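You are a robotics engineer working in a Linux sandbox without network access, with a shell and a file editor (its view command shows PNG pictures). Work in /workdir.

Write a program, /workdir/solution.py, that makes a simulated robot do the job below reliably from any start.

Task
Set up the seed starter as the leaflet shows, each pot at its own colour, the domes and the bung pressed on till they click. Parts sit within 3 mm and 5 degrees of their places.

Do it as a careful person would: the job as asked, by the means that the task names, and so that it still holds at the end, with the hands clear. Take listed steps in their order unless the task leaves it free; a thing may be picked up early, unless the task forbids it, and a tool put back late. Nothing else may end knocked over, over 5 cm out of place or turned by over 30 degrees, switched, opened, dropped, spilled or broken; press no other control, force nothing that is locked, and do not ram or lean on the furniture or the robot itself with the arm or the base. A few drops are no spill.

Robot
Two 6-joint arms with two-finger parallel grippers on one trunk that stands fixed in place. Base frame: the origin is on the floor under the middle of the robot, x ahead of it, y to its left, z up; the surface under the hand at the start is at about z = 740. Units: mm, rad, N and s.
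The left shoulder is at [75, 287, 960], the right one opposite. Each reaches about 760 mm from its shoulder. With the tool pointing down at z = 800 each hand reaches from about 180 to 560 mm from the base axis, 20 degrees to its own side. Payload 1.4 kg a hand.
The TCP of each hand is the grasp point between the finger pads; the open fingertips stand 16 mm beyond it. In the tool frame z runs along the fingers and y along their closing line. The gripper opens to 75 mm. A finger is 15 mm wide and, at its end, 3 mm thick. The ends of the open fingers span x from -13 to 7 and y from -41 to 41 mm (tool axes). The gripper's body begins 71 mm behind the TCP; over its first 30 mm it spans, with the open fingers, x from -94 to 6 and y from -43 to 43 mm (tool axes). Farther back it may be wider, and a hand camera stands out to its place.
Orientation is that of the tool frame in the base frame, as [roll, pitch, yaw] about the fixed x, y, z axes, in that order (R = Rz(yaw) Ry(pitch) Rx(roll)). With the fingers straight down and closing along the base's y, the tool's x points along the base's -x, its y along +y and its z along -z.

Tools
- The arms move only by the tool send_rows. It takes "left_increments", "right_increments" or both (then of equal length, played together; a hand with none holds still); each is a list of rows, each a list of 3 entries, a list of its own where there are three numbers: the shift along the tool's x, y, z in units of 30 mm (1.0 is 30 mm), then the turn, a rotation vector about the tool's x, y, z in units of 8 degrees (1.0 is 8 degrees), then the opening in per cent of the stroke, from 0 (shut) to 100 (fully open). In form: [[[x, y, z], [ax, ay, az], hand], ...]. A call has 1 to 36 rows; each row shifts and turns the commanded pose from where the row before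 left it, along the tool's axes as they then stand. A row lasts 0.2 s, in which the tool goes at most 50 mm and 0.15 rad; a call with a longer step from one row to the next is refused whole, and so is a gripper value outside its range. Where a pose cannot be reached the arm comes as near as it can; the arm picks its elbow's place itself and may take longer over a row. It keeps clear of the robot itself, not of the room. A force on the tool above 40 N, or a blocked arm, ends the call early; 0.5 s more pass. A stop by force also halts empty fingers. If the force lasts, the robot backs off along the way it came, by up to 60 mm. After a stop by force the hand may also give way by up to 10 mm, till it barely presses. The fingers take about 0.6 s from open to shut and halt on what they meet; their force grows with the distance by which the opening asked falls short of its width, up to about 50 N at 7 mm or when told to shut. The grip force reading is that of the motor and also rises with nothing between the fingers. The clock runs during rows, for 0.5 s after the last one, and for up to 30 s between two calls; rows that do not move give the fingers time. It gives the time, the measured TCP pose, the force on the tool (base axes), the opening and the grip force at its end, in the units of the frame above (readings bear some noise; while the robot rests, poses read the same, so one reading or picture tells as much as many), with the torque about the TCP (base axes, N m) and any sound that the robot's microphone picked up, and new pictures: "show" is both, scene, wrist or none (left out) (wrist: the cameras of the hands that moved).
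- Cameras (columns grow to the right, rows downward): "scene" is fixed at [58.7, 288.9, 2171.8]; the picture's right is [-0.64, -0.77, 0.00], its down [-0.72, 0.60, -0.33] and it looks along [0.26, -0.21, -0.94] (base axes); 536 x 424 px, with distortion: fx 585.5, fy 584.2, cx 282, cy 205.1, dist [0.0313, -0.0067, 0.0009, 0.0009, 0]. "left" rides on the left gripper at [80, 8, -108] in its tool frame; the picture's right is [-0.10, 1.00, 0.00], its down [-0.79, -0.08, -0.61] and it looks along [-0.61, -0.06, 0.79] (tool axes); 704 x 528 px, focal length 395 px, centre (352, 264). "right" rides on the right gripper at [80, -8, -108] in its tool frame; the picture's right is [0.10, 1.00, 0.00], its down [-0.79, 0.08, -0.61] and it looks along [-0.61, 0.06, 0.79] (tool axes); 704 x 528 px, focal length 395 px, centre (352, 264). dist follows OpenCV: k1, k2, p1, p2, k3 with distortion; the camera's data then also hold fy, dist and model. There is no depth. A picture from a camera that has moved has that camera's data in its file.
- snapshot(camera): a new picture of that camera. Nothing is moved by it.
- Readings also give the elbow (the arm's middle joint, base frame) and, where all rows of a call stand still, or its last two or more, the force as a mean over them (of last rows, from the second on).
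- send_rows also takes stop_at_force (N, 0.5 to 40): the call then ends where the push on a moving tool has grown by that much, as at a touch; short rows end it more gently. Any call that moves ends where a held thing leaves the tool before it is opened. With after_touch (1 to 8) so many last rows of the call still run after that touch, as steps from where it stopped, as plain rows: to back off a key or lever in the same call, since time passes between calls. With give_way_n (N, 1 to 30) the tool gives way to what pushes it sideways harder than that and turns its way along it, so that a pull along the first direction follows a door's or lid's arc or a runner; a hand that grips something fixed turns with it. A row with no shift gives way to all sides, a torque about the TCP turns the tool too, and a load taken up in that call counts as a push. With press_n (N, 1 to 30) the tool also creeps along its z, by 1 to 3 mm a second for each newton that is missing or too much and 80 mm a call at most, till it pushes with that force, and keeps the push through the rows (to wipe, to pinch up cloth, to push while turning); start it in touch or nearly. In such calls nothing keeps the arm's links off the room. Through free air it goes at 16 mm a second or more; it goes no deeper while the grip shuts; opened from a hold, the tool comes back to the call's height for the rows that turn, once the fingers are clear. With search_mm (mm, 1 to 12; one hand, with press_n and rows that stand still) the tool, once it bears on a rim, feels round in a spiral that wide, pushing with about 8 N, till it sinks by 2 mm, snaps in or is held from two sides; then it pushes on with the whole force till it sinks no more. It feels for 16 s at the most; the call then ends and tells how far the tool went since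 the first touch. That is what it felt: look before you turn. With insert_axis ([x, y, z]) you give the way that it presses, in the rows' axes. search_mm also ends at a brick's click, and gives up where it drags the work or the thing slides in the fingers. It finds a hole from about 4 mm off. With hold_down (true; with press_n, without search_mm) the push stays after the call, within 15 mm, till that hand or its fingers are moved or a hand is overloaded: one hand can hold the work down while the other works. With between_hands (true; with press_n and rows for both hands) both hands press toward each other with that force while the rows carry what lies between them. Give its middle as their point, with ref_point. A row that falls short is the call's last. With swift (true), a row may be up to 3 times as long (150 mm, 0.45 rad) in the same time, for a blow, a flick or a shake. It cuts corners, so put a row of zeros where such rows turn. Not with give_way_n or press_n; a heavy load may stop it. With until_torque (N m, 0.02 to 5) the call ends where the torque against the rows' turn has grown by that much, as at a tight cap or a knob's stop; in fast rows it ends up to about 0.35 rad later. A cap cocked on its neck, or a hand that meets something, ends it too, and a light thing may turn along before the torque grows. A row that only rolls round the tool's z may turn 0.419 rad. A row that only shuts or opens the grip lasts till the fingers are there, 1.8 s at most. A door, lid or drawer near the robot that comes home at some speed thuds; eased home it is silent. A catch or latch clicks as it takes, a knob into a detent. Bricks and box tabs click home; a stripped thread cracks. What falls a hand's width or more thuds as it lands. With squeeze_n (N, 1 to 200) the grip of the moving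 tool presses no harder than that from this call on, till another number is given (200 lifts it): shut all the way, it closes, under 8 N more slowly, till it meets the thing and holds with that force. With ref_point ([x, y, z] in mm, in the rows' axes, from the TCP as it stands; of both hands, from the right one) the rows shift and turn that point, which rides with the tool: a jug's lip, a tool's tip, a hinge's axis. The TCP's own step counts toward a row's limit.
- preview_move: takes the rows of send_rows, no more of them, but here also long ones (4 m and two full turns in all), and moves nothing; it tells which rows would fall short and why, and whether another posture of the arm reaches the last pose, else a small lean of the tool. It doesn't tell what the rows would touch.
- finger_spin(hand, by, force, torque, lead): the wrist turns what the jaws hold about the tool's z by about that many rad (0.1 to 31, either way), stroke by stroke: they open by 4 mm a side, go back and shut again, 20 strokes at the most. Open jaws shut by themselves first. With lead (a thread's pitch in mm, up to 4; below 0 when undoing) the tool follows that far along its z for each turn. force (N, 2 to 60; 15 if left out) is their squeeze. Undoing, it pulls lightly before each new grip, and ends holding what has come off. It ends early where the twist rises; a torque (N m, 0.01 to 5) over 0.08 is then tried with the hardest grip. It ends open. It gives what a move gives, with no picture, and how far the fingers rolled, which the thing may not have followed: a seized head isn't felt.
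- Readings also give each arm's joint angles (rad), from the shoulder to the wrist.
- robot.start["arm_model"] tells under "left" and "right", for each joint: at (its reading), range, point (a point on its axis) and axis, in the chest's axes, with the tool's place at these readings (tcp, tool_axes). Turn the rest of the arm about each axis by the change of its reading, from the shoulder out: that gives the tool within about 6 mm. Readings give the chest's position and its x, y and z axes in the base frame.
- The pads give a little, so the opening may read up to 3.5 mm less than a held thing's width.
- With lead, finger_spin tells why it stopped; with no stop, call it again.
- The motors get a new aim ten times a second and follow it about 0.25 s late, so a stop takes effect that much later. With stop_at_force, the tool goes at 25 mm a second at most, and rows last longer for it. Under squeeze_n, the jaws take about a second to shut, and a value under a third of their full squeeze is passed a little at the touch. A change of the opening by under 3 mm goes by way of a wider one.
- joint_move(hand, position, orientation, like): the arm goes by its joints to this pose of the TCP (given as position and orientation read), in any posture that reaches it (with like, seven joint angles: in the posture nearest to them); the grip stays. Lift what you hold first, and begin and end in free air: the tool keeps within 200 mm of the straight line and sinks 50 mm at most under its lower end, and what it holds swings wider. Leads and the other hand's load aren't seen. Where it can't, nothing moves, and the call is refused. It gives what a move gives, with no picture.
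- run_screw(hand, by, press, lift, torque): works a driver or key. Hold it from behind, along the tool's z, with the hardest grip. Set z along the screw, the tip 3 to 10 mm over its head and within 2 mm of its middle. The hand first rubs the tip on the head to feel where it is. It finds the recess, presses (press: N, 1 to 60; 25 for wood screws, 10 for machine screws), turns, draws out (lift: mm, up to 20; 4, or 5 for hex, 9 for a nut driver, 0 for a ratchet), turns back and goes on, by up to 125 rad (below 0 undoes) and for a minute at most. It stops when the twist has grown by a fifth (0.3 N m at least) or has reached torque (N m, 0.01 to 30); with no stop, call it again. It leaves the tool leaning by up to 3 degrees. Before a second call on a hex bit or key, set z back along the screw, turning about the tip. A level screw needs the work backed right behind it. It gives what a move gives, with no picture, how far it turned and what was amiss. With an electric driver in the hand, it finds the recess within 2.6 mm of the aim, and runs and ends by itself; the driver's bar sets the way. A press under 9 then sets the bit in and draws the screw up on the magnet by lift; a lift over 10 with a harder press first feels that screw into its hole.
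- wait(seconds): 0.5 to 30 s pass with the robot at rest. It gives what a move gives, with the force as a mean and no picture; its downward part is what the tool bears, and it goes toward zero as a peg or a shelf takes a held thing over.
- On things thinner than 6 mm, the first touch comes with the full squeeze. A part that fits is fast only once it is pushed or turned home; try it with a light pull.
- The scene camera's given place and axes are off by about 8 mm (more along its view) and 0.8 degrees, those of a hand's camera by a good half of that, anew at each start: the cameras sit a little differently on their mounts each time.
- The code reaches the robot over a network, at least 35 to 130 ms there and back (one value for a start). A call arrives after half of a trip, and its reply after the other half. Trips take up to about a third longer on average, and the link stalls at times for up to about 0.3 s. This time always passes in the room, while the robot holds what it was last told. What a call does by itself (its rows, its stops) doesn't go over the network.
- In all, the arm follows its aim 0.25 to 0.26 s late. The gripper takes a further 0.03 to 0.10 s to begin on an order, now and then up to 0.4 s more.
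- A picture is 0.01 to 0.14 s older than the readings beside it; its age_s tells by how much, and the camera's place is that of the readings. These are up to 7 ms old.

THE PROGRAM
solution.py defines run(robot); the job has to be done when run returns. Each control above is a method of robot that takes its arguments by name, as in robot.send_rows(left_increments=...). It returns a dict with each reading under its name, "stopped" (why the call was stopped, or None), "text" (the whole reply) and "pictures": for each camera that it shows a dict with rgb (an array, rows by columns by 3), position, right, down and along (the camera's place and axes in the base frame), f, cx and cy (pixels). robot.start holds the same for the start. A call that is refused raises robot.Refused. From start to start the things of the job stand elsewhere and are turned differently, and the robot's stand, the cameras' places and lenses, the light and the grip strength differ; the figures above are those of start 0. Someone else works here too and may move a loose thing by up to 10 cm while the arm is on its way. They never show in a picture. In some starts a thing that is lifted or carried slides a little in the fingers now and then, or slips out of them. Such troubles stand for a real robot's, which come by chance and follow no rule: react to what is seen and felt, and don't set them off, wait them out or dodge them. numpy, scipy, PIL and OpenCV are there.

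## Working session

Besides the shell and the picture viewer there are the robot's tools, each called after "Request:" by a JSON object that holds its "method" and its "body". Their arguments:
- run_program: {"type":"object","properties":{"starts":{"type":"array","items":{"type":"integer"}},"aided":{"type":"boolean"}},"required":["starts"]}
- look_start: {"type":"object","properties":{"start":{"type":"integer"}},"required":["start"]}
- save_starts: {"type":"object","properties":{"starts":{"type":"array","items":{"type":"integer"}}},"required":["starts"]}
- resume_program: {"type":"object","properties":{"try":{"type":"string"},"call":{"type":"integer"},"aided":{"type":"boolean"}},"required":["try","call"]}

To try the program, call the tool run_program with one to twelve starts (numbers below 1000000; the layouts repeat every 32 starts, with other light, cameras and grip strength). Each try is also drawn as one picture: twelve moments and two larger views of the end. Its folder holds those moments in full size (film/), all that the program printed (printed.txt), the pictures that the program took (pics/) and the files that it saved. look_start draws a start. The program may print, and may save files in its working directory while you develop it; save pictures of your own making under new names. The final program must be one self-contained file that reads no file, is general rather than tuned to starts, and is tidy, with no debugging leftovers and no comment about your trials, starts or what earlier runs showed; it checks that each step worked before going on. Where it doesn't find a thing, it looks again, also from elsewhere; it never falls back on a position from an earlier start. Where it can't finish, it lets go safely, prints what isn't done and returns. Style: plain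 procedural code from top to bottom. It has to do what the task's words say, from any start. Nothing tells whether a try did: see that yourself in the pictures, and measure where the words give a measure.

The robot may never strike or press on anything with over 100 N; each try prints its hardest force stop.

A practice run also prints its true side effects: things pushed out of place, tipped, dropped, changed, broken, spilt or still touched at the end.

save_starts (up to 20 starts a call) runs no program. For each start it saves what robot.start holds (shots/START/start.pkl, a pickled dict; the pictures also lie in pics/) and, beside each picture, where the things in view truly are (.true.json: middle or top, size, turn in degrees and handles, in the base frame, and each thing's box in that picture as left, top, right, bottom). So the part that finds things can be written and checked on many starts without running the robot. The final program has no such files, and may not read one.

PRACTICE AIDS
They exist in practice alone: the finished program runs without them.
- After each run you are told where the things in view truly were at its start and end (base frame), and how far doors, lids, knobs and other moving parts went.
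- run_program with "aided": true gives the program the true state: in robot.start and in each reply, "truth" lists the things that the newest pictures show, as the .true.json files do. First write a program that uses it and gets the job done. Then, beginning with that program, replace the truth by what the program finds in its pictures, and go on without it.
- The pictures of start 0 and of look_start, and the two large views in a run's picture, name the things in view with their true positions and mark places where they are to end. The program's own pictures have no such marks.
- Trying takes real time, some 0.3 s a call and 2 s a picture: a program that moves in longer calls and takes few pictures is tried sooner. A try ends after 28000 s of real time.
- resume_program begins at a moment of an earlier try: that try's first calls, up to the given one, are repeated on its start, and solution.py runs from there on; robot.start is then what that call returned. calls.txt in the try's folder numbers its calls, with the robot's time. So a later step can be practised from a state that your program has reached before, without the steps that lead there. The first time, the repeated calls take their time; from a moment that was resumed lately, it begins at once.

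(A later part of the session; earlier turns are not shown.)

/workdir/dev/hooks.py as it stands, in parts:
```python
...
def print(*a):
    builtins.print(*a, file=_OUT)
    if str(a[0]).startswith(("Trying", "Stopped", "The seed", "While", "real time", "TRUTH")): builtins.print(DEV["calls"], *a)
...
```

Request:
{"method": "run_program", "body": {"starts": [72,73,74,75,76,77,78,79,80,81,82,83]}}

```text
start 72: the program ran to its end; ended at 746 s after 404 calls; force stops 0; side effects: none; picture: runs/044_start72/film.png
truly, at the start (base frame, mm): seed starter trough middle [524.0, 67.0, 768.0], turned -93.0 degrees; water level float middle [450.0, -185.0, 787.0], turned -90.0 degrees; seed starter deck middle [587.0, 365.0, 762.0], turned -90.0 degrees; purple starter pot middle [463.0, 275.0, 772.0], turned -90.0 degrees; compost block middle [535.0, -145.0, 782.0], turned -90.0 degrees; orange starter pot middle [463.0, 455.0, 772.0], turned -90.0 degrees; compost block middle [535.0, -230.0, 782.0], turned -40.0 degrees; blue starter pot middle [463.0, 365.0, 772.0], turned -90.0 degrees; compost block middle [535.0, -315.0, 782.0], turned 10.0 degrees; seedling dome middle [623.0, -145.0, 780.0], turned -90.0 degrees; seedling dome middle [623.0, -230.0, 780.0], turned -90.0 degrees; seedling dome middle [623.0, -315.0, 780.0], turned -90.0 degrees; filler bung middle [450.0, -275.0, 761.0], turned -90.0 degrees; orange t-shirt middle [271.0, 611.0, 751.0], its own corners (two of the hem, then the upper outer ends) [[390.0, 635.0, 753.0], [388.0, 570.0, 749.0], [302.0, 541.0, 749.0], [303.0, 684.0, 751.0]], the middle of its top edge [396.0, 614.0, 748.0], 27% lying open; seed pot board middle [535.0, 365.0, 744.0], turned -90.0 degrees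; seed dome board middle [535.0, -230.0, 747.0], turned -90.0 degrees
truly, at the end (base frame, mm): seed starter trough middle [524.0, 67.0, 768.0], turned -93.0 degrees; water level float middle [537.0, -40.0, 787.0], turned -79.0 degrees; seed starter deck middle [524.0, 67.0, 802.0], turned -94.0 degrees; purple starter pot middle [521.0, 163.0, 788.0], turned -139.0 degrees; compost block middle [521.0, 163.0, 802.0], turned -73.0 degrees; orange starter pot middle [518.0, 96.0, 788.0], turned -145.0 degrees; compost block middle [517.0, 96.0, 802.0], turned -17.0 degrees; blue starter pot middle [514.0, 30.0, 788.0], turned -146.0 degrees; compost block middle [514.0, 30.0, 802.0], turned 35.0 degrees; seedling dome middle [521.0, 163.0, 830.0], turned -62.0 degrees; seedling dome middle [518.0, 96.0, 830.0], turned -56.0 degrees; seedling dome middle [514.0, 30.0, 830.0], turned -60.0 degrees; filler bung middle [489.0, -36.0, 799.0], turned -54.0 degrees; orange t-shirt middle [271.0, 611.0, 751.0], its own corners (two of the hem, then the upper outer ends) [[390.0, 635.0, 753.0], [388.0, 570.0, 749.0], [302.0, 541.0, 749.0], [303.0, 684.0, 751.0]], the middle of its top edge [396.0, 614.0, 748.0], 27% lying open; seed pot board middle [535.0, 365.0, 744.0], turned -90.0 degrees; seed dome board middle [535.0, -230.0, 747.0], turned -90.0 degrees
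Trying again: the deck is not where it was.
The seed starter is set up.

start 73: the program ran to its end; ended at 747 s after 405 calls; force stops 0; side effects: none; picture: runs/044_start73/film.png
truly, at the start (base frame, mm): seed starter trough middle [527.0, 61.0, 768.0], turned -92.0 degrees; water level float middle [450.0, -185.0, 787.0], turned -90.0 degrees; seed starter deck middle [578.0, 361.0, 762.0], turned -93.0 degrees; purple starter pot middle [449.0, 278.0, 772.0], turned -93.0 degrees; compost block middle [535.0, -145.0, 782.0], turned -90.0 degrees; orange starter pot middle [459.0, 458.0, 772.0], turned -93.0 degrees; compost block middle [535.0, -230.0, 782.0], turned -40.0 degrees; blue starter pot middle [454.0, 368.0, 772.0], turned -93.0 degrees; compost block middle [535.0, -315.0, 782.0], turned 10.0 degrees; seedling dome middle [623.0, -145.0, 780.0], turned -90.0 degrees; seedling dome middle [623.0, -230.0, 780.0], turned -90.0 degrees; seedling dome middle [623.0, -315.0, 780.0], turned -90.0 degrees; filler bung middle [450.0, -275.0, 761.0], turned -90.0 degrees; seed dome board middle [535.0, -230.0, 747.0], turned -90.0 degrees; seed pot board middle [526.0, 364.0, 744.0], turned -93.0 degrees
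truly, at the end (base frame, mm): seed starter trough middle [527.0, 61.0, 768.0], turned -92.0 degrees; water level float middle [542.0, -45.0, 787.0], turned -80.0 degrees; seed starter deck middle [526.0, 60.0, 802.0], turned -92.0 degrees; purple starter pot middle [521.0, 155.0, 788.0], turned -147.0 degrees; compost block middle [521.0, 154.0, 802.0], turned -64.0 degrees; orange starter pot middle [519.0, 89.0, 788.0], turned -161.0 degrees; compost block middle [519.0, 88.0, 802.0], turned -21.0 degrees; blue starter pot middle [518.0, 23.0, 788.0], turned -130.0 degrees; compost block middle [519.0, 22.0, 802.0], turned 47.0 degrees; seedling dome middle [521.0, 155.0, 830.0], turned -60.0 degrees; seedling dome middle [519.0, 89.0, 830.0], turned -70.0 degrees; seedling dome middle [518.0, 23.0, 830.0], turned -38.0 degrees; filler bung middle [495.0, -43.0, 799.0], turned -44.0 degrees; seed pot board middle [526.0, 364.0, 744.0], turned -93.0 degrees; seed dome board middle [535.0, -230.0, 747.0], turned -90.0 degrees
Trying again: the deck is not where it was.
The seed starter is set up.

start 74: the program ran to its end; ended at 784 s after 415 calls; force stops 0; side effects: none; picture: runs/044_start74/film.png
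truly, at the start (base frame, mm): seed starter trough middle [546.0, 65.0, 768.0], turned -87.0 degrees; water level float middle [443.0, -182.0, 787.0], turned -92.0 degrees; seed starter deck middle [587.0, 365.0, 762.0], turned -90.0 degrees; purple starter pot middle [463.0, 275.0, 772.0], turned -90.0 degrees; compost block middle [529.0, -145.0, 782.0], turned -92.0 degrees; orange starter pot middle [463.0, 455.0, 772.0], turned -90.0 degrees; compost block middle [526.0, -230.0, 782.0], turned -42.0 degrees; blue starter pot middle [463.0, 365.0, 772.0], turned -90.0 degrees; compost block middle [523.0, -315.0, 782.0], turned 8.0 degrees; seedling dome middle [617.0, -149.0, 780.0], turned -92.0 degrees; seedling dome middle [614.0, -234.0, 780.0], turned -92.0 degrees; seedling dome middle [611.0, -319.0, 780.0], turned -92.0 degrees; filler bung middle [440.0, -272.0, 761.0], turned -92.0 degrees; seed pot board middle [535.0, 365.0, 744.0], turned -90.0 degrees; seed dome board middle [526.0, -230.0, 747.0], turned -92.0 degrees
truly, at the end (base frame, mm): seed starter trough middle [546.0, 65.0, 768.0], turned -87.0 degrees; water level float middle [570.0, -38.0, 787.0], turned -71.0 degrees; seed starter deck middle [545.0, 64.0, 802.0], turned -87.0 degrees; purple starter pot middle [533.0, 159.0, 788.0], turned -128.0 degrees; compost block middle [533.0, 158.0, 802.0], turned -74.0 degrees; orange starter pot middle [535.0, 93.0, 788.0], turned -143.0 degrees; compost block middle [535.0, 92.0, 802.0], turned -12.0 degrees; blue starter pot middle [539.0, 28.0, 788.0], turned -138.0 degrees; compost block middle [539.0, 27.0, 802.0], turned 42.0 degrees; seedling dome middle [533.0, 159.0, 830.0], turned -64.0 degrees; seedling dome middle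 [535.0, 93.0, 830.0], turned -59.0 degrees; seedling dome middle [539.0, 28.0, 830.0], turned -55.0 degrees; filler bung middle [522.0, -42.0, 799.0], turned -40.0 degrees; seed pot board middle [535.0, 365.0, 744.0], turned -90.0 degrees; seed dome board middle [526.0, -230.0, 747.0], turned -92.0 degrees
The seed starter is set up.

start 75: the program ran to its end; ended at 718 s after 384 calls; force stops 0; side effects: none; picture: runs/044_start75/film.png
truly, at the start (base frame, mm): seed starter trough middle [551.0, 60.0, 768.0], turned -86.0 degrees; water level float middle [450.0, -185.0, 787.0], turned -90.0 degrees; seed starter deck middle [590.0, 389.0, 762.0], turned -86.0 degrees; purple starter pot middle [473.0, 289.0, 772.0], turned -86.0 degrees; compost block middle [535.0, -145.0, 782.0], turned -90.0 degrees; orange starter pot middle [459.0, 469.0, 772.0], turned -86.0 degrees; compost block middle [535.0, -230.0, 782.0], turned -40.0 degrees; blue starter pot middle [466.0, 379.0, 772.0], turned -86.0 degrees; compost block middle [535.0, -315.0, 782.0], turned 10.0 degrees; seedling dome middle [623.0, -145.0, 780.0], turned -90.0 degrees; seedling dome middle [623.0, -230.0, 780.0], turned -90.0 degrees; seedling dome middle [623.0, -315.0, 780.0], turned -90.0 degrees; filler bung middle [450.0, -275.0, 761.0], turned -90.0 degrees; orange t-shirt middle [271.0, 611.0, 751.0], its own corners (two of the hem, then the upper outer ends) [[390.0, 635.0, 753.0], [388.0, 570.0, 749.0], [302.0, 541.0, 749.0], [303.0, 684.0, 751.0]], the middle of its top edge [396.0, 614.0, 748.0], 27% lying open; seed dome board middle [535.0, -230.0, 747.0], turned -90.0 degrees; seed pot board middle [538.0, 385.0, 744.0], turned -86.0 degrees
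truly, at the end (base frame, mm): seed starter trough middle [551.0, 60.0, 768.0], turned -86.0 degrees; water level float middle [577.0, -43.0, 787.0], turned -72.0 degrees; seed starter deck middle [551.0, 59.0, 802.0], turned -86.0 degrees; purple starter pot middle [537.0, 153.0, 788.0], turned -116.0 degrees; compost block middle [537.0, 154.0, 802.0], turned -72.0 degrees; orange starter pot middle [542.0, 88.0, 788.0], turned -134.0 degrees; compost block middle [542.0, 89.0, 802.0], turned -14.0 degrees; blue starter pot middle [545.0, 22.0, 788.0], turned -127.0 degrees; compost block middle [545.0, 23.0, 802.0], turned 43.0 degrees; seedling dome middle [537.0, 153.0, 830.0], turned -63.0 degrees; seedling dome middle [542.0, 88.0, 830.0], turned -58.0 degrees; seedling dome middle [545.0, 22.0, 830.0], turned -56.0 degrees; filler bung middle [530.0, -47.0, 799.0], turned -50.0 degrees; orange t-shirt middle [271.0, 611.0, 751.0], its own corners (two of the hem, then the upper outer ends) [[390.0, 635.0, 753.0], [388.0, 570.0, 749.0], [302.0, 541.0, 749.0], [303.0, 684.0, 751.0]], the middle of its top edge [396.0, 614.0, 748.0], 27% lying open; seed pot board middle [538.0, 385.0, 744.0], turned -86.0 degrees; seed dome board middle [535.0, -230.0, 747.0], turned -90.0 degrees
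The seed starter is set up.

start 76: the program ran to its end; ended at 779 s after 419 calls; force stops 0; side effects: none; picture: runs/044_start76/film.png
truly, at the start (base frame, mm): seed starter trough middle [528.0, 62.0, 768.0], turned -86.0 degrees; water level float middle [450.0, -185.0, 787.0], turned -90.0 degrees; seed starter deck middle [578.0, 378.0, 762.0], turned -87.0 degrees; purple starter pot middle [459.0, 281.0, 772.0], turned -87.0 degrees; compost block middle [535.0, -145.0, 782.0], turned -90.0 degrees; orange starter pot middle [450.0, 461.0, 772.0], turned -87.0 degrees; compost block middle [535.0, -230.0, 782.0], turned -40.0 degrees; blue starter pot middle [454.0, 371.0, 772.0], turned -87.0 degrees; compost block middle [535.0, -315.0, 782.0], turned 10.0 degrees; seedling dome middle [623.0, -145.0, 780.0], turned -90.0 degrees; seedling dome middle [623.0, -230.0, 780.0], turned -90.0 degrees; seedling dome middle [623.0, -315.0, 780.0], turned -90.0 degrees; filler bung middle [450.0, -275.0, 761.0], turned -90.0 degrees; orange t-shirt middle [271.0, 611.0, 751.0], its own corners (two of the hem, then the upper outer ends) [[390.0, 635.0, 753.0], [388.0, 570.0, 749.0], [302.0, 541.0, 749.0], [303.0, 684.0, 751.0]], the middle of its top edge [396.0, 614.0, 748.0], 27% lying open; seed pot board middle [526.0, 375.0, 744.0], turned -87.0 degrees; seed dome board middle [535.0, -230.0, 747.0], turned -90.0 degrees
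truly, at the end (base frame, mm): seed starter trough middle [528.0, 62.0, 768.0], turned -86.0 degrees; water level float middle [555.0, -41.0, 787.0], turned -69.0 degrees; seed starter deck middle [528.0, 62.0, 802.0], turned -86.0 degrees; purple starter pot middle [513.0, 155.0, 788.0], turned -126.0 degrees; compost block middle [513.0, 154.0, 802.0], turned -50.0 degrees; orange starter pot middle [518.0, 89.0, 788.0], turned -136.0 degrees; compost block middle [517.0, 90.0, 802.0], turned -14.0 degrees; blue starter pot middle [522.0, 24.0, 788.0], turned -127.0 degrees; compost block middle [521.0, 24.0, 802.0], turned 48.0 degrees; seedling dome middle [513.0, 155.0, 830.0], turned -59.0 degrees; seedling dome middle [518.0, 89.0, 830.0], turned -57.0 degrees; seedling dome middle [522.0, 24.0, 830.0], turned -54.0 degrees; filler bung middle [508.0, -45.0, 799.0], turned -38.0 degrees; orange t-shirt middle [271.0, 611.0, 751.0], its own corners (two of the hem, then the upper outer ends) [[390.0, 635.0, 753.0], [388.0, 570.0, 749.0], [302.0, 541.0, 749.0], [303.0, 684.0, 751.0]], the middle of its top edge [396.0, 614.0, 748.0], 27% lying open; seed pot board middle [526.0, 375.0, 744.0], turned -87.0 degrees; seed dome board middle [535.0, -230.0, 747.0], turned -90.0 degrees
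Trying again: the block is not down in its seat.
The seed starter is set up.

start 77: the program ran to its end; ended at 764 s after 412 calls; force stops 0; side effects: none; picture: runs/044_start77/film.png
truly, at the start (base frame, mm): seed starter trough middle [529.0, 62.0, 768.0], turned -92.0 degrees; water level float middle [441.0, -180.0, 787.0], turned -93.0 degrees; seed starter deck middle [590.0, 375.0, 762.0], turned -87.0 degrees; purple starter pot middle [472.0, 277.0, 772.0], turned -87.0 degrees; compost block middle [528.0, -146.0, 782.0], turned -93.0 degrees; orange starter pot middle [461.0, 457.0, 772.0], turned -87.0 degrees; compost block middle [523.0, -231.0, 782.0], turned -43.0 degrees; blue starter pot middle [466.0, 367.0, 772.0], turned -87.0 degrees; compost block middle [518.0, -315.0, 782.0], turned 7.0 degrees; seedling dome middle [616.0, -151.0, 780.0], turned -93.0 degrees; seedling dome middle [611.0, -236.0, 780.0], turned -93.0 degrees; seedling dome middle [605.0, -321.0, 780.0], turned -93.0 degrees; filler bung middle [435.0, -270.0, 761.0], turned -93.0 degrees; orange t-shirt middle [271.0, 611.0, 751.0], its own corners (two of the hem, then the upper outer ends) [[390.0, 635.0, 753.0], [388.0, 570.0, 749.0], [302.0, 541.0, 749.0], [303.0, 684.0, 751.0]], the middle of its top edge [396.0, 614.0, 748.0], 27% lying open; seed pot board middle [538.0, 372.0, 744.0], turned -87.0 degrees; seed dome board middle [523.0, -231.0, 747.0], turned -93.0 degrees
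truly, at the end (base frame, mm): seed starter trough middle [529.0, 62.0, 768.0], turned -92.0 degrees; water level float middle [546.0, -44.0, 787.0], turned -73.0 degrees; seed starter deck middle [529.0, 62.0, 802.0], turned -92.0 degrees; purple starter pot middle [524.0, 157.0, 788.0], turned -131.0 degrees; compost block middle [524.0, 156.0, 802.0], turned -69.0 degrees; orange starter pot middle [523.0, 91.0, 788.0], turned -140.0 degrees; compost block middle [522.0, 92.0, 802.0], turned -21.0 degrees; blue starter pot middle [521.0, 25.0, 788.0], turned -119.0 degrees; compost block middle [522.0, 25.0, 802.0], turned 49.0 degrees; seedling dome middle [524.0, 157.0, 830.0], turned -67.0 degrees; seedling dome middle [523.0, 91.0, 830.0], turned -53.0 degrees; seedling dome middle [521.0, 25.0, 830.0], turned -48.0 degrees; filler bung middle [498.0, -42.0, 799.0], turned -51.0 degrees; orange t-shirt middle [271.0, 611.0, 751.0], its own corners (two of the hem, then the upper outer ends) [[390.0, 635.0, 753.0], [388.0, 570.0, 749.0], [302.0, 541.0, 749.0], [303.0, 684.0, 751.0]], the middle of its top edge [396.0, 614.0, 748.0], 27% lying open; seed pot board middle [538.0, 372.0, 744.0], turned -87.0 degrees; seed dome board middle [523.0, -231.0, 747.0], turned -93.0 degrees
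The seed starter is set up.

start 78: the program ran to its end; ended at 775 s after 410 calls; force stops 0; side effects: none; picture: runs/044_start78/film.png
truly, at the start (base frame, mm): seed starter trough middle [536.0, 66.0, 768.0], turned -87.0 degrees; water level float middle [445.0, -205.0, 787.0], turned -84.0 degrees; seed starter deck middle [573.0, 376.0, 762.0], turned -91.0 degrees; purple starter pot middle [448.0, 288.0, 772.0], turned -91.0 degrees; compost block middle [526.0, -156.0, 782.0], turned -84.0 degrees; orange starter pot middle [450.0, 468.0, 772.0], turned -91.0 degrees; compost block middle [534.0, -241.0, 782.0], turned -34.0 degrees; blue starter pot middle [449.0, 378.0, 772.0], turned -91.0 degrees; compost block middle [543.0, -325.0, 782.0], turned 16.0 degrees; seedling dome middle [613.0, -147.0, 780.0], turned -84.0 degrees; seedling dome middle [622.0, -232.0, 780.0], turned -84.0 degrees; seedling dome middle [631.0, -316.0, 780.0], turned -84.0 degrees; filler bung middle [455.0, -294.0, 761.0], turned -84.0 degrees; orange t-shirt middle [271.0, 611.0, 751.0], its own corners (two of the hem, then the upper outer ends) [[390.0, 635.0, 753.0], [388.0, 570.0, 749.0], [302.0, 541.0, 749.0], [303.0, 684.0, 751.0]], the middle of its top edge [396.0, 614.0, 748.0], 27% lying open; seed pot board middle [521.0, 377.0, 744.0], turned -91.0 degrees
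truly, at the end (base frame, mm): seed starter trough middle [536.0, 66.0, 768.0], turned -87.0 degrees; water level float middle [560.0, -39.0, 787.0], turned -62.0 degrees; seed starter deck middle [535.0, 65.0, 802.0], turned -87.0 degrees; purple starter pot middle [523.0, 159.0, 788.0], turned -132.0 degrees; compost block middle [524.0, 158.0, 802.0], turned -70.0 degrees; orange starter pot middle [526.0, 93.0, 788.0], turned -145.0 degrees; compost block middle [526.0, 93.0, 802.0], turned -8.0 degrees; blue starter pot middle [528.0, 28.0, 788.0], turned -131.0 degrees; compost block middle [528.0, 29.0, 802.0], turned 55.0 degrees; seedling dome middle [523.0, 159.0, 830.0], turned -55.0 degrees; seedling dome middle [526.0, 93.0, 830.0], turned -51.0 degrees; seedling dome middle [528.0, 28.0, 830.0], turned -46.0 degrees; filler bung middle [512.0, -41.0, 799.0], turned -29.0 degrees; orange t-shirt middle [271.0, 611.0, 751.0], its own corners (two of the hem, then the upper outer ends) [[390.0, 635.0, 753.0], [388.0, 570.0, 749.0], [302.0, 541.0, 749.0], [303.0, 684.0, 751.0]], the middle of its top edge [396.0, 614.0, 748.0], 27% lying open; seed pot board middle [521.0, 377.0, 744.0], turned -91.0 degrees; seed dome board middle [534.0, -241.0, 747.0], turned -84.0 degrees
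Trying again: the block is not where it was.
The seed starter is set up.

start 79: the program ran to its end; ended at 726 s after 385 calls; force stops 0; side effects: none; picture: runs/044_start79/film.png
truly, at the start (base frame, mm): seed starter trough middle [539.0, 58.0, 768.0], turned -94.0 degrees; water level float middle [450.0, -203.0, 787.0], turned -88.0 degrees; seed starter deck middle [591.0, 371.0, 762.0], turned -87.0 degrees; purple starter pot middle [472.0, 275.0, 772.0], turned -87.0 degrees; compost block middle [533.0, -159.0, 782.0], turned -88.0 degrees; orange starter pot middle [463.0, 455.0, 772.0], turned -87.0 degrees; compost block middle [537.0, -244.0, 782.0], turned -38.0 degrees; blue starter pot middle [467.0, 365.0, 772.0], turned -87.0 degrees; compost block middle [540.0, -329.0, 782.0], turned 12.0 degrees; seedling dome middle [621.0, -156.0, 780.0], turned -88.0 degrees; seedling dome middle [625.0, -241.0, 780.0], turned -88.0 degrees; seedling dome middle [628.0, -326.0, 780.0], turned -88.0 degrees; filler bung middle [454.0, -293.0, 761.0], turned -88.0 degrees; orange t-shirt middle [271.0, 611.0, 751.0], its own corners (two of the hem, then the upper outer ends) [[390.0, 635.0, 753.0], [388.0, 570.0, 749.0], [302.0, 541.0, 749.0], [303.0, 684.0, 751.0]], the middle of its top edge [396.0, 614.0, 748.0], 27% lying open; seed pot board middle [539.0, 368.0, 744.0], turned -87.0 degrees
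truly, at the end (base frame, mm): seed starter trough middle [539.0, 58.0, 768.0], turned -94.0 degrees; water level float middle [550.0, -49.0, 787.0], turned -74.0 degrees; seed starter deck middle [540.0, 58.0, 802.0], turned -94.0 degrees; purple starter pot middle [539.0, 153.0, 788.0], turned -136.0 degrees; compost block middle [540.0, 152.0, 802.0], turned -49.0 degrees; orange starter pot middle [533.0, 88.0, 788.0], turned -139.0 degrees; compost block middle [533.0, 87.0, 802.0], turned -6.0 degrees; blue starter pot middle [529.0, 22.0, 788.0], turned -136.0 degrees; compost block middle [529.0, 22.0, 802.0], turned 42.0 degrees; seedling dome middle [539.0, 153.0, 830.0], turned -59.0 degrees; seedling dome middle [533.0, 88.0, 830.0], turned -55.0 degrees; seedling dome middle [529.0, 22.0, 830.0], turned -50.0 degrees; filler bung middle [504.0, -44.0, 799.0], turned -49.0 degrees; orange t-shirt middle [271.0, 611.0, 751.0], its own corners (two of the hem, then the upper outer ends) [[390.0, 635.0, 753.0], [388.0, 570.0, 749.0], [302.0, 541.0, 749.0], [303.0, 684.0, 751.0]], the middle of its top edge [396.0, 614.0, 748.0], 27% lying open; seed pot board middle [539.0, 368.0, 744.0], turned -87.0 degrees; seed dome board middle [537.0, -244.0, 747.0], turned -88.0 degrees
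The seed starter is set up.

start 80: the program ran to its end; ended at 726 s after 382 calls; force stops 0; side effects: none; picture: runs/044_start80/film.png
truly, at the start (base frame, mm): seed starter trough middle [541.0, 64.0, 768.0], turned -95.0 degrees; water level float middle [446.0, -193.0, 787.0], turned -86.0 degrees; seed starter deck middle [568.0, 378.0, 762.0], turned -91.0 degrees; purple starter pot middle [444.0, 289.0, 772.0], turned -91.0 degrees; compost block middle [528.0, -148.0, 782.0], turned -86.0 degrees; orange starter pot middle [445.0, 469.0, 772.0], turned -91.0 degrees; compost block middle [534.0, -233.0, 782.0], turned -36.0 degrees; blue starter pot middle [444.0, 379.0, 772.0], turned -91.0 degrees; compost block middle [539.0, -317.0, 782.0], turned 14.0 degrees; seedling dome middle [616.0, -142.0, 780.0], turned -86.0 degrees; seedling dome middle [621.0, -227.0, 780.0], turned -86.0 degrees; seedling dome middle [627.0, -312.0, 780.0], turned -86.0 degrees; filler bung middle [452.0, -283.0, 761.0], turned -86.0 degrees; seed pot board middle [516.0, 378.0, 744.0], turned -91.0 degrees
truly, at the end (base frame, mm): seed starter trough middle [541.0, 64.0, 768.0], turned -95.0 degrees; water level float middle [551.0, -42.0, 787.0], turned -75.0 degrees; seed starter deck middle [541.0, 64.0, 802.0], turned -95.0 degrees; purple starter pot middle [541.0, 158.0, 788.0], turned -131.0 degrees; compost block middle [541.0, 157.0, 802.0], turned -69.0 degrees; orange starter pot middle [535.0, 93.0, 788.0], turned -156.0 degrees; compost block middle [536.0, 93.0, 802.0], turned 4.0 degrees; blue starter pot middle [531.0, 27.0, 788.0], turned -144.0 degrees; compost block middle [530.0, 27.0, 802.0], turned 61.0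 degrees; seedling dome middle [541.0, 158.0, 830.0], turned -57.0 degrees; seedling dome middle [535.0, 93.0, 830.0], turned -55.0 degrees; seedling dome middle [531.0, 27.0, 830.0], turned -50.0 degrees; filler bung middle [504.0, -38.0, 799.0], turned -50.0 degrees; seed pot board middle [516.0, 378.0, 744.0], turned -91.0 degrees; seed dome board middle [534.0, -233.0, 747.0], turned -86.0 degrees
The seed starter is set up.

start 81: the program ran to its end; ended at 747 s after 397 calls; force stops 0; side effects: none; picture: runs/044_start81/film.png
truly, at the start (base frame, mm): seed starter trough middle [552.0, 56.0, 768.0], turned -92.0 degrees; water level float middle [450.0, -185.0, 787.0], turned -90.0 degrees; seed starter deck middle [585.0, 385.0, 762.0], turned -87.0 degrees; purple starter pot middle [465.0, 289.0, 772.0], turned -87.0 degrees; compost block middle [535.0, -145.0, 782.0], turned -90.0 degrees; orange starter pot middle [456.0, 469.0, 772.0], turned -87.0 degrees; compost block middle [535.0, -230.0, 782.0], turned -40.0 degrees; blue starter pot middle [461.0, 379.0, 772.0], turned -87.0 degrees; compost block middle [535.0, -315.0, 782.0], turned 10.0 degrees; seedling dome middle [623.0, -145.0, 780.0], turned -90.0 degrees; seedling dome middle [623.0, -230.0, 780.0], turned -90.0 degrees; seedling dome middle [623.0, -315.0, 780.0], turned -90.0 degrees; filler bung middle [450.0, -275.0, 761.0], turned -90.0 degrees; orange t-shirt middle [271.0, 611.0, 751.0], its own corners (two of the hem, then the upper outer ends) [[390.0, 635.0, 753.0], [388.0, 570.0, 749.0], [302.0, 541.0, 749.0], [303.0, 684.0, 751.0]], the middle of its top edge [396.0, 614.0, 748.0], 27% lying open; seed pot board middle [533.0, 382.0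, 744.0], turned -87.0 degrees
truly, at the end (base frame, mm): seed starter trough middle [552.0, 56.0, 768.0], turned -92.0 degrees; water level float middle [568.0, -50.0, 787.0], turned -80.0 degrees; seed starter deck middle [552.0, 56.0, 802.0], turned -92.0 degrees; purple starter pot middle [548.0, 151.0, 788.0], turned -137.0 degrees; compost block middle [548.0, 150.0, 802.0], turned -73.0 degrees; orange starter pot middle [546.0, 85.0, 788.0], turned -131.0 degrees; compost block middle [546.0, 84.0, 802.0], turned -22.0 degrees; blue starter pot middle [543.0, 19.0, 788.0], turned -129.0 degrees; compost block middle [542.0, 19.0, 802.0], turned 45.0 degrees; seedling dome middle [548.0, 151.0, 830.0], turned -62.0 degrees; seedling dome middle [546.0, 85.0, 830.0], turned -53.0 degrees; seedling dome middle [543.0, 19.0, 830.0], turned -54.0 degrees; filler bung middle [520.0, -48.0, 799.0], turned -48.0 degrees; orange t-shirt middle [271.0, 611.0, 751.0], its own corners (two of the hem, then the upper outer ends) [[390.0, 635.0, 753.0], [388.0, 570.0, 749.0], [302.0, 541.0, 749.0], [303.0, 684.0, 751.0]], the middle of its top edge [396.0, 614.0, 748.0], 27% lying open; seed pot board middle [533.0, 382.0, 744.0], turned -87.0 degrees; seed dome board middle [535.0, -230.0, 747.0], turned -90.0 degrees
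The seed starter is set up.

start 82: the program ran to its end; ended at 754 s after 405 calls; force stops 0; side effects: none; picture: runs/044_start82/film.png
truly, at the start (base frame, mm): seed starter trough middle [549.0, 55.0, 768.0], turned -86.0 degrees; water level float middle [440.0, -194.0, 787.0], turned -87.0 degrees; seed starter deck middle [590.0, 362.0, 762.0], turned -89.0 degrees; purple starter pot middle [468.0, 268.0, 772.0], turned -89.0 degrees; compost block middle [523.0, -150.0, 782.0], turned -87.0 degrees; orange starter pot middle [464.0, 448.0, 772.0], turned -89.0 degrees; compost block middle [527.0, -235.0, 782.0], turned -37.0 degrees; blue starter pot middle [466.0, 358.0, 772.0], turned -89.0 degrees; compost block middle [531.0, -320.0, 782.0], turned 13.0 degrees; seedling dome middle [611.0, -146.0, 780.0], turned -87.0 degrees; seedling dome middle [615.0, -231.0, 780.0], turned -87.0 degrees; seedling dome middle [619.0, -316.0, 780.0], turned -87.0 degrees; filler bung middle [445.0, -284.0, 761.0], turned -87.0 degrees; seed dome board middle [527.0, -235.0, 747.0], turned -87.0 degrees
truly, at the end (base frame, mm): seed starter trough middle [549.0, 55.0, 768.0], turned -86.0 degrees; water level float middle [576.0, -49.0, 787.0], turned -67.0 degrees; seed starter deck middle [549.0, 54.0, 802.0], turned -86.0 degrees; purple starter pot middle [535.0, 148.0, 788.0], turned -127.0 degrees; compost block middle [535.0, 149.0, 802.0], turned -60.0 degrees; orange starter pot middle [539.0, 82.0, 788.0], turned -130.0 degrees; compost block middle [538.0, 82.0, 802.0], turned 5.0 degrees; blue starter pot middle [544.0, 17.0, 788.0], turned -125.0 degrees; compost block middle [543.0, 17.0, 802.0], turned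 40.0 degrees; seedling dome middle [535.0, 148.0, 830.0], turned -59.0 degrees; seedling dome middle [539.0, 82.0, 830.0], turned -55.0 degrees; seedling dome middle [544.0, 17.0, 830.0], turned -51.0 degrees; filler bung middle [528.0, -53.0, 799.0], turned -35.0 degrees; orange t-shirt middle [271.0, 611.0, 751.0], its own corners (two of the hem, then the upper outer ends) [[390.0, 635.0, 753.0], [388.0, 570.0, 749.0], [302.0, 541.0, 749.0], [303.0, 684.0, 751.0]], the middle of its top edge [396.0, 614.0, 748.0], 27% lying open; seed pot board middle [538.0, 360.0, 744.0], turned -89.0 degrees; seed dome board middle [527.0, -235.0, 747.0], turned -87.0 degrees
The seed starter is set up.

start 83: the program ran to its end; ended at 749 s after 385 calls; force stops 0; side effects: none; picture: runs/044_start83/film.png
truly, at the start (base frame, mm): seed starter trough middle [531.0, 62.0, 768.0], turned -83.0 degrees; water level float middle [450.0, -185.0, 787.0], turned -90.0 degrees; seed starter deck middle [572.0, 369.0, 762.0], turned -93.0 degrees; purple starter pot middle [443.0, 286.0, 772.0], turned -93.0 degrees; compost block middle [535.0, -145.0, 782.0], turned -90.0 degrees; orange starter pot middle [452.0, 465.0, 772.0], turned -93.0 degrees; compost block middle [535.0, -230.0, 782.0], turned -40.0 degrees; blue starter pot middle [448.0, 376.0, 772.0], turned -93.0 degrees; compost block middle [535.0, -315.0, 782.0], turned 10.0 degrees; seedling dome middle [623.0, -145.0, 780.0], turned -90.0 degrees; seedling dome middle [623.0, -230.0, 780.0], turned -90.0 degrees; seedling dome middle [623.0, -315.0, 780.0], turned -90.0 degrees; filler bung middle [450.0, -275.0, 761.0], turned -90.0 degrees; seed dome board middle [535.0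, -230.0, 747.0], turned -90.0 degrees; seed pot board middle [520.0, 372.0, 744.0], turned -93.0 degrees
truly, at the end (base frame, mm): seed starter trough middle [531.0, 61.0, 768.0], turned -83.0 degrees; water level float middle [563.0, -40.0, 787.0], turned -70.0 degrees; seed starter deck middle [531.0, 61.0, 802.0], turned -84.0 degrees; purple starter pot middle [513.0, 154.0, 788.0], turned -126.0 degrees; compost block middle [513.0, 152.0, 802.0], turned -71.0 degrees; orange starter pot middle [520.0, 90.0, 788.0], turned -149.0 degrees; compost block middle [520.0, 91.0, 802.0], turned -33.0 degrees; blue starter pot middle [527.0, 23.0, 788.0], turned -137.0 degrees; compost block middle [528.0, 23.0, 802.0], turned 46.0 degrees; seedling dome middle [513.0, 154.0, 830.0], turned -61.0 degrees; seedling dome middle [520.0, 90.0, 830.0], turned -64.0 degrees; seedling dome middle [527.0, 23.0, 830.0], turned -58.0 degrees; filler bung middle [515.0, -46.0, 799.0], turned -35.0 degrees; orange t-shirt middle [271.0, 611.0, 751.0], its own corners (two of the hem, then the upper outer ends) [[390.0, 635.0, 753.0], [388.0, 570.0, 749.0], [302.0, 541.0, 749.0], [303.0, 684.0, 751.0]], the middle of its top edge [396.0, 614.0, 748.0], 27% lying open; seed pot board middle [520.0, 372.0, 744.0], turned -93.0 degrees; seed dome board middle [535.0, -230.0, 747.0], turned -90.0 degrees
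The seed starter is set up.
```

```bash
cd /workdir && ls runs/044_start72 && cat dev/ends.py
```

```text
calls.txt
film
film.png
pics
printed.txt
solution.py
# end-state statistics from the truth in aided logs
import sys, pickle, numpy as np
N={'seed starter trough':'trough','water level float':'float','seed starter deck':'deck','purple starter pot':'purple','orange starter pot':'orange','blue starter pot':'blue','compost block':'block','seedling dome':'dome','filler bung':'bung'}
S={}
for d in sys.argv[1:]:
    log=pickle.load(open(d+'/log.pkl','rb')); last={}
    for nm,k,r in log[-40:]:
        T=r.get('truth') or []; T=T.get('things',T) if isinstance(T,dict) else T
        now={}
        for t in T:
            if t['name'] in N: now.setdefault(N[t['name']],[]).append(t)
        for q,v in now.items():
            if len(v)>=len(last.get(q,[])): last[q]=v
    tr=last['trough'][0]; a=np.radians(tr['yaw']+90); R=np.array([[np.cos(a),-np.sin(a)],[np.sin(a),np.cos(a)]])
    c=lambda t: np.array(t['centre'][:2],float)
    for col,h in zip(('purple','orange','blue'),((-8,95),(-8,29),(-8,-37))):
        p=last[col][0]; hole=c(tr)+R@h; b=min(last['block'],key=lambda t:np.linalg.norm(c(t)-c(p)))
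        for key,v in (('pot-hole',np.linalg.norm(c(p)-hole)),('block-pot',np.linalg.norm(c(b)-c(p))),('block-hole',np.linalg.norm(c(b)-hole)),('block tilt',b['tilt']),('pot tilt',p['tilt'])): S.setdefault(key,[]).append(v)
    for q in ('float','deck','dome'): S.setdefault(q+' tilt',[]).extend(t['tilt'] for t in last[q])
    S.setdefault('deck-trough',[]).append(np.linalg.norm(c(last['deck'][0])-c(tr)))
for k,v in S.items(): v=np.sort(v); print(k,len(v),np.percentile(v,[50,90]).round(1),v[-8:].round(1))
V={}
for d in sys.argv[1:]:
    log=pickle.load(open(d+'/log.pkl','rb')); last={}
    for nm,k,r in log[-40:]:
        T=r.get('truth') or []; now={}
        for t in T:
            if t['name'] in N: now.setdefault(N[t['name']],[]).append(t)
        for q,v in now.items():
            if len(v)>=len(last.get(q,[])): last[q]=v
    tr=last['trough'][0]; dk=last['deck'][0]; a=np.radians(dk['yaw']+90); R=np.array([[np.cos(a),-np.sin(a)],[np.sin(a),np.cos(a)]])
    V.setdefault('deck',[]).append(R.T@(c(dk)-c(tr)))
    V.setdefault('float',[]).append(R.T@(c(last['float'][0])-c(tr))-(20,-105))
    for col,h in zip(('purple','orange','blue'),((-8,95),(-8,29),(-8,-37))):
        p=last[col][0]; b=min(last['block'],key=lambda t:np.linalg.norm(c(t)-c(p)))
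        V.setdefault(col,[]).append(R.T@(c(p)-c(dk))-h); V.setdefault('block '+col,[]).append(R.T@(c(b)-c(p))); V.setdefault('block-hole '+col,[]).append(R.T@(c(b)-c(tr))-h)
for k,v in V.items(): print(k,np.mean(v,0).round(1),np.std(v,0).round(1))
```

View /workdir/runs/044_start76/film.png

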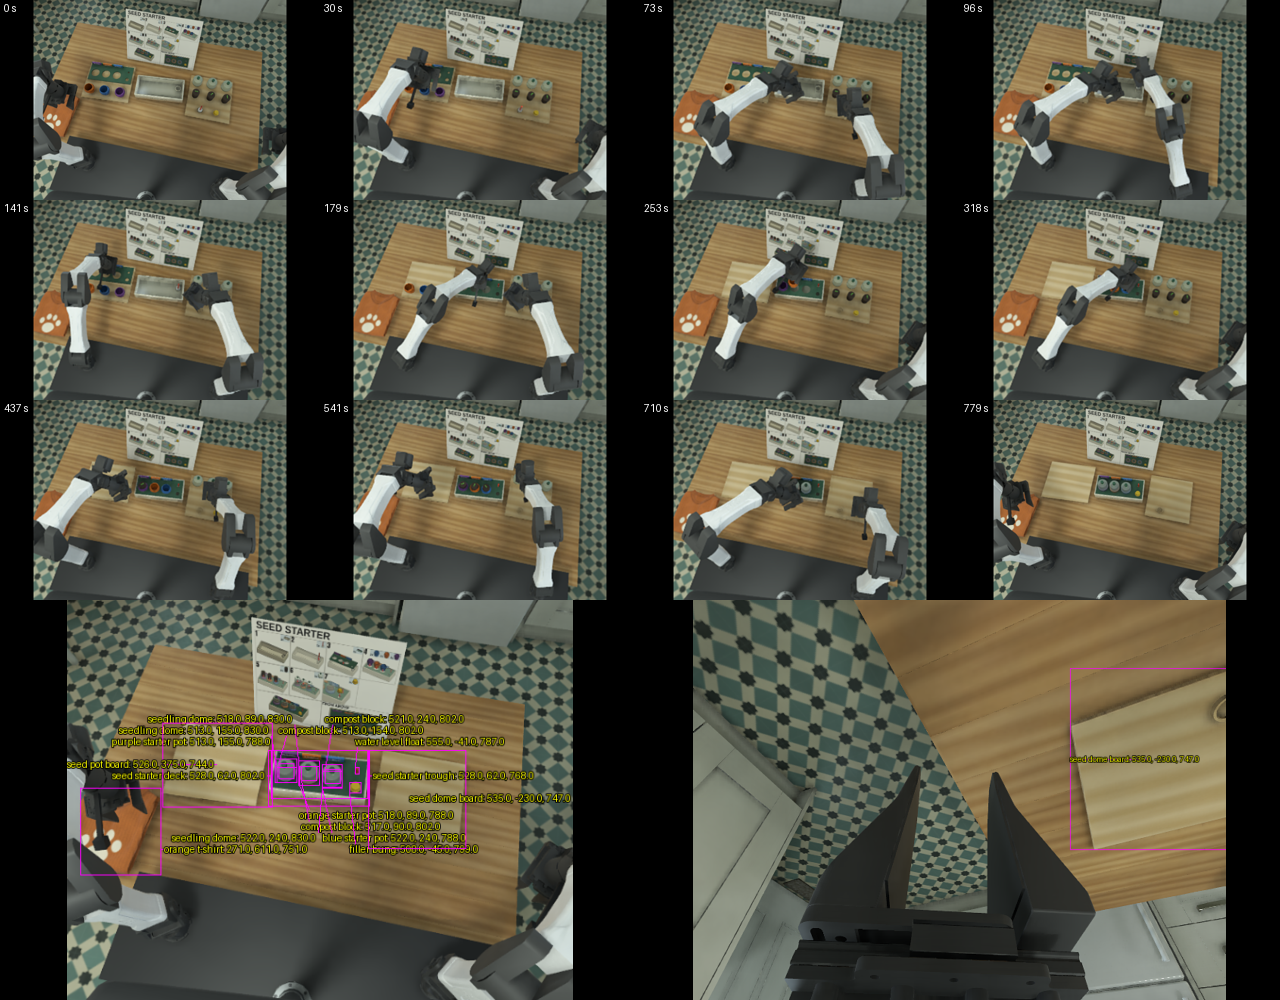

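```bash
cd /workdir && cat > /tmp/m44.py <<'EOF'
import numpy as np
# start: trough(x,y,yaw) float deck(x,y,yaw) [pot, block, dome]x3 bung
D={
72:((524,67,-93),(537,-40),(524,67,-94),[((521,163),(521,163),(521,163)),((518,96),(517,96),(518,96)),((514,30),(514,30),(514,30))],(489,-36)),
73:((527,61,-92),(542,-45),(526,60,-92),[((521,155),(521,154),(521,155)),((519,89),(519,88),(519,89)),((518,23),(519,22),(518,23))],(495,-43)),
74:((546,65,-87),(570,-38),(545,64,-87),[((533,159),(533,158),(533,159)),((535,93),(535,92),(535,93)),((539,28),(539,27),(539,28))],(522,-42)),
75:((551,60,-86),(577,-43),(551,59,-86),[((537,153),(537,154),(537,153)),((542,88),(542,89),(542,88)),((545,22),(545,23),(545,22))],(530,-47)),
76:((528,62,-86),(555,-41),(528,62,-86),[((513,155),(513,154),(513,155)),((518,89),(517,90),(518,89)),((522,24),(521,24),(522,24))],(508,-45)),
77:((529,62,-92),(546,-44),(529,62,-92),[((524,157),(524,156),(524,157)),((523,91),(522,92),(523,91)),((521,25),(522,25),(521,25))],(498,-42)),
78:((536,66,-87),(560,-39),(535,65,-87),[((523,159),(524,158),(523,159)),((526,93),(526,93),(526,93)),((528,28),(528,29),(528,28))],(512,-41)),
79:((539,58,-94),(550,-49),(540,58,-94),[((539,153),(540,152),(539,153)),((533,88),(533,87),(533,88)),((529,22),(529,22),(529,22))],(504,-44)),
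80:((541,64,-95),(551,-42),(541,64,-95),[((541,158),(541,157),(541,158)),((535,93),(536,93),(535,93)),((531,27),(530,27),(531,27))],(504,-38)),
81:((552,56,-92),(568,-50),(552,56,-92),[((548,151),(548,150),(548,151)),((546,85),(546,84),(546,85)),((543,19),(542,19),(543,19))],(520,-48)),
82:((549,55,-86),(576,-49),(549,54,-86),[((535,148),(535,149),(535,148)),((539,82),(538,82),(539,82)),((544,17),(543,17),(544,17))],(528,-53)),
83:((531,61,-83),(563,-40),(531,61,-84),[((513,154),(513,152),(513,154)),((520,90),(520,91),(520,90)),((527,23),(528,23),(527,23))],(515,-46)),
}
n=np.linalg.norm
for s,(t,f,d,P,b) in D.items():
    def at(o,h):
        a=np.radians(o[2]+90); return np.array(o[:2])+np.array([[np.cos(a),-np.sin(a)],[np.sin(a),np.cos(a)]])@h
    H=((-8,95),(-8,29),(-8,-37))
    print(s,'float %.1f deck %.1f'%(n(at(t,(20,-105))-f),n(np.subtract(t[:2],d[:2]))),
      'pots',[round(n(at(d,h)-p[0]),1) for h,p in zip(H,P)],'blocks',[round(n(np.subtract(p[1],p[0])),1) for p in P],
      'blocks-vs-trough',[round(n(at(t,h)-p[1]),1) for h,p in zip(H,P)],'bung %.1f'%n(at(d,(-28,-105))-b))
EOF
python3 /tmp/m44.py | sed 's/np.float64//g'; head -5 runs/044_start72/calls.txt; grep -c -i -E "snap|click" runs/044_start*/calls.txt; grep -i -l -E "thud|crack" runs/044_start*/calls.txt; for s in 72 73 78; do ls runs/044_start$s/pics | wc -l; done
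```

```text
72 float 1.8 deck 0.0 pots [(1.8), (0.5), (0.9)] blocks [(0.0), (1.0), (0.0)] blocks-vs-trough [(0.7), (0.7), (0.5)] bung 0.3
73 float 1.4 deck 1.4 pots [(0.4), (0.3), (1.3)] blocks [(1.0), (1.0), (1.4)] blocks-vs-trough [(2.6), (2.5), (2.6)] bung 1.2
74 float 1.7 deck 1.4 pots [(1.1), (0.7), (1.4)] blocks [(1.0), (1.0), (1.0)] blocks-vs-trough [(1.5), (2.1), (1.1)] bung 0.6
75 float 1.3 deck 1.0 pots [(0.6), (1.2), (0.8)] blocks [(1.0), (1.0), (1.0)] blocks-vs-trough [(0.6), (1.2), (0.8)] bung 0.8
76 float 0.4 deck 0.0 pots [(1.3), (1.4), (0.8)] blocks [(1.0), (1.4), (1.0)] blocks-vs-trough [(2.2), (1.1), (1.7)] bung 0.7
77 float 0.8 deck 0.0 pots [(0.4), (1.0), (1.3)] blocks [(1.0), (1.4), (1.0)] blocks-vs-trough [(1.3), (0.7), (2.3)] bung 0.6
78 float 1.9 deck 1.4 pots [(1.1), (0.7), (1.0)] blocks [(1.4), (0.0), (1.0)] blocks-vs-trough [(2.6), (1.6), (2.0)] bung 0.6
79 float 1.8 deck 1.0 pots [(0.5), (1.2), (0.6)] blocks [(1.4), (1.0), (0.0)] blocks-vs-trough [(2.7), (0.5), (0.7)] bung 1.1
80 float 0.8 deck 0.0 pots [(1.4), (0.8), (1.5)] blocks [(1.0), (1.0), (1.0)] blocks-vs-trough [(2.4), (0.7), (0.9)] bung 0.2
81 float 0.5 deck 0.0 pots [(0.7), (1.0), (0.4)] blocks [(1.0), (1.0), (1.0)] blocks-vs-trough [(1.4), (1.6), (0.8)] bung 0.4
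82 float 0.7 deck 1.0 pots [(0.6), (0.4), (0.6)] blocks [(1.0), (1.0), (1.0)] blocks-vs-trough [(0.6), (1.7), (0.8)] bung 0.5
83 float 1.0 deck 0.0 pots [(0.7), (1.0), (0.4)] blocks [(2.0), (1.0), (1.0)] blocks-vs-trough [(2.8), (2.2), (0.5)] bung 0.9
1 0.8 s joint_move
2 1.5 s joint_move
3 5.6 s send_rows
4 6.4 s send_rows
5 10.5 s send_rows
runs/044_start72/calls.txt:0
runs/044_start73/calls.txt:0
runs/044_start74/calls.txt:0
runs/044_start75/calls.txt:0
runs/044_start76/calls.txt:0
runs/044_start77/calls.txt:0
runs/044_start78/calls.txt:0
runs/044_start79/calls.txt:0
runs/044_start80/calls.txt:0
runs/044_start81/calls.txt:0
runs/044_start82/calls.txt:0
runs/044_start83/calls.txt:0
252
254
256
```

```bash
cd /workdir && ls runs/044_start72/film runs/044_start72/pics | head -40; ls runs/044_start72/pics | tail -6; tail -5 runs/044_start72/calls.txt | cut -c1-300
```

```text
runs/044_start72/film:
00_0s.png
01_32s.png
02_74s.png
03_105s.png
04_136s.png
05_175s.png
06_246s.png
07_305s.png
08_378s.png
09_470s.png
10_646s.png
11_746s.png

runs/044_start72/pics:
000_left.json
000_left.png
000_right.json
000_right.png
000_scene.json
000_scene.png
005_left.json
005_left.png
009_right.json
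009_right.png
013_left.json
013_left.png
016_left.json
016_left.png
019_left.json
019_left.png
023_right.json
023_right.png
026_right.json
026_right.png
028_right.json
028_right.png
032_left.json
032_left.png
036_right.json
433_left.json
433_left.png
436_right.json
436_right.png
437_left.json
437_left.png
400 732.8 s send_rows
401 734.8 s send_rows
402 736.2 s send_rows
403 741.0 s send_rows
404 745.8 s send_rows
```

```bash
cd /workdir && cat > /tmp/mos44.py <<'EOF'
import glob
from PIL import Image, ImageDraw
tiles=[]
for s in range(72,84):
    f=sorted(glob.glob(f'runs/044_start{s}/pics/*_left.png'))[-1]
    im=Image.open(f).convert('RGB').resize((440,330),Image.LANCZOS)
    ImageDraw.Draw(im).text((4,4),str(s),fill=(255,255,0)); tiles.append(im)
M=Image.new('RGB',(440*4,330*3))
for i,t in enumerate(tiles): M.paste(t,(440*(i%4),330*(i//4)))
M.save('/tmp/end44_left.png')
tiles=[]
for s in range(72,84):
    f=sorted(glob.glob(f'runs/044_start{s}/film/*.png'))[-1]
    im=Image.open(f).convert('RGB'); w,h=im.size
    im=im.crop((int(w*.33),int(h*.28),int(w*.68),int(h*.6))).resize((440,318),Image.LANCZOS)
    ImageDraw.Draw(im).text((4,4),str(s),fill=(255,255,0)); tiles.append(im)
M=Image.new('RGB',(440*4,318*3))
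for i,t in enumerate(tiles): M.paste(t,(440*(i%4),318*(i//4)))
M.save('/tmp/end44_scene.png')
EOF
python3 /tmp/mos44.py; md5sum solution.py runs/044_start72/solution.py
```

```text
9e714088c5bf3f263c71975d75ed41ca  solution.py
9e714088c5bf3f263c71975d75ed41ca  runs/044_start72/solution.py
```

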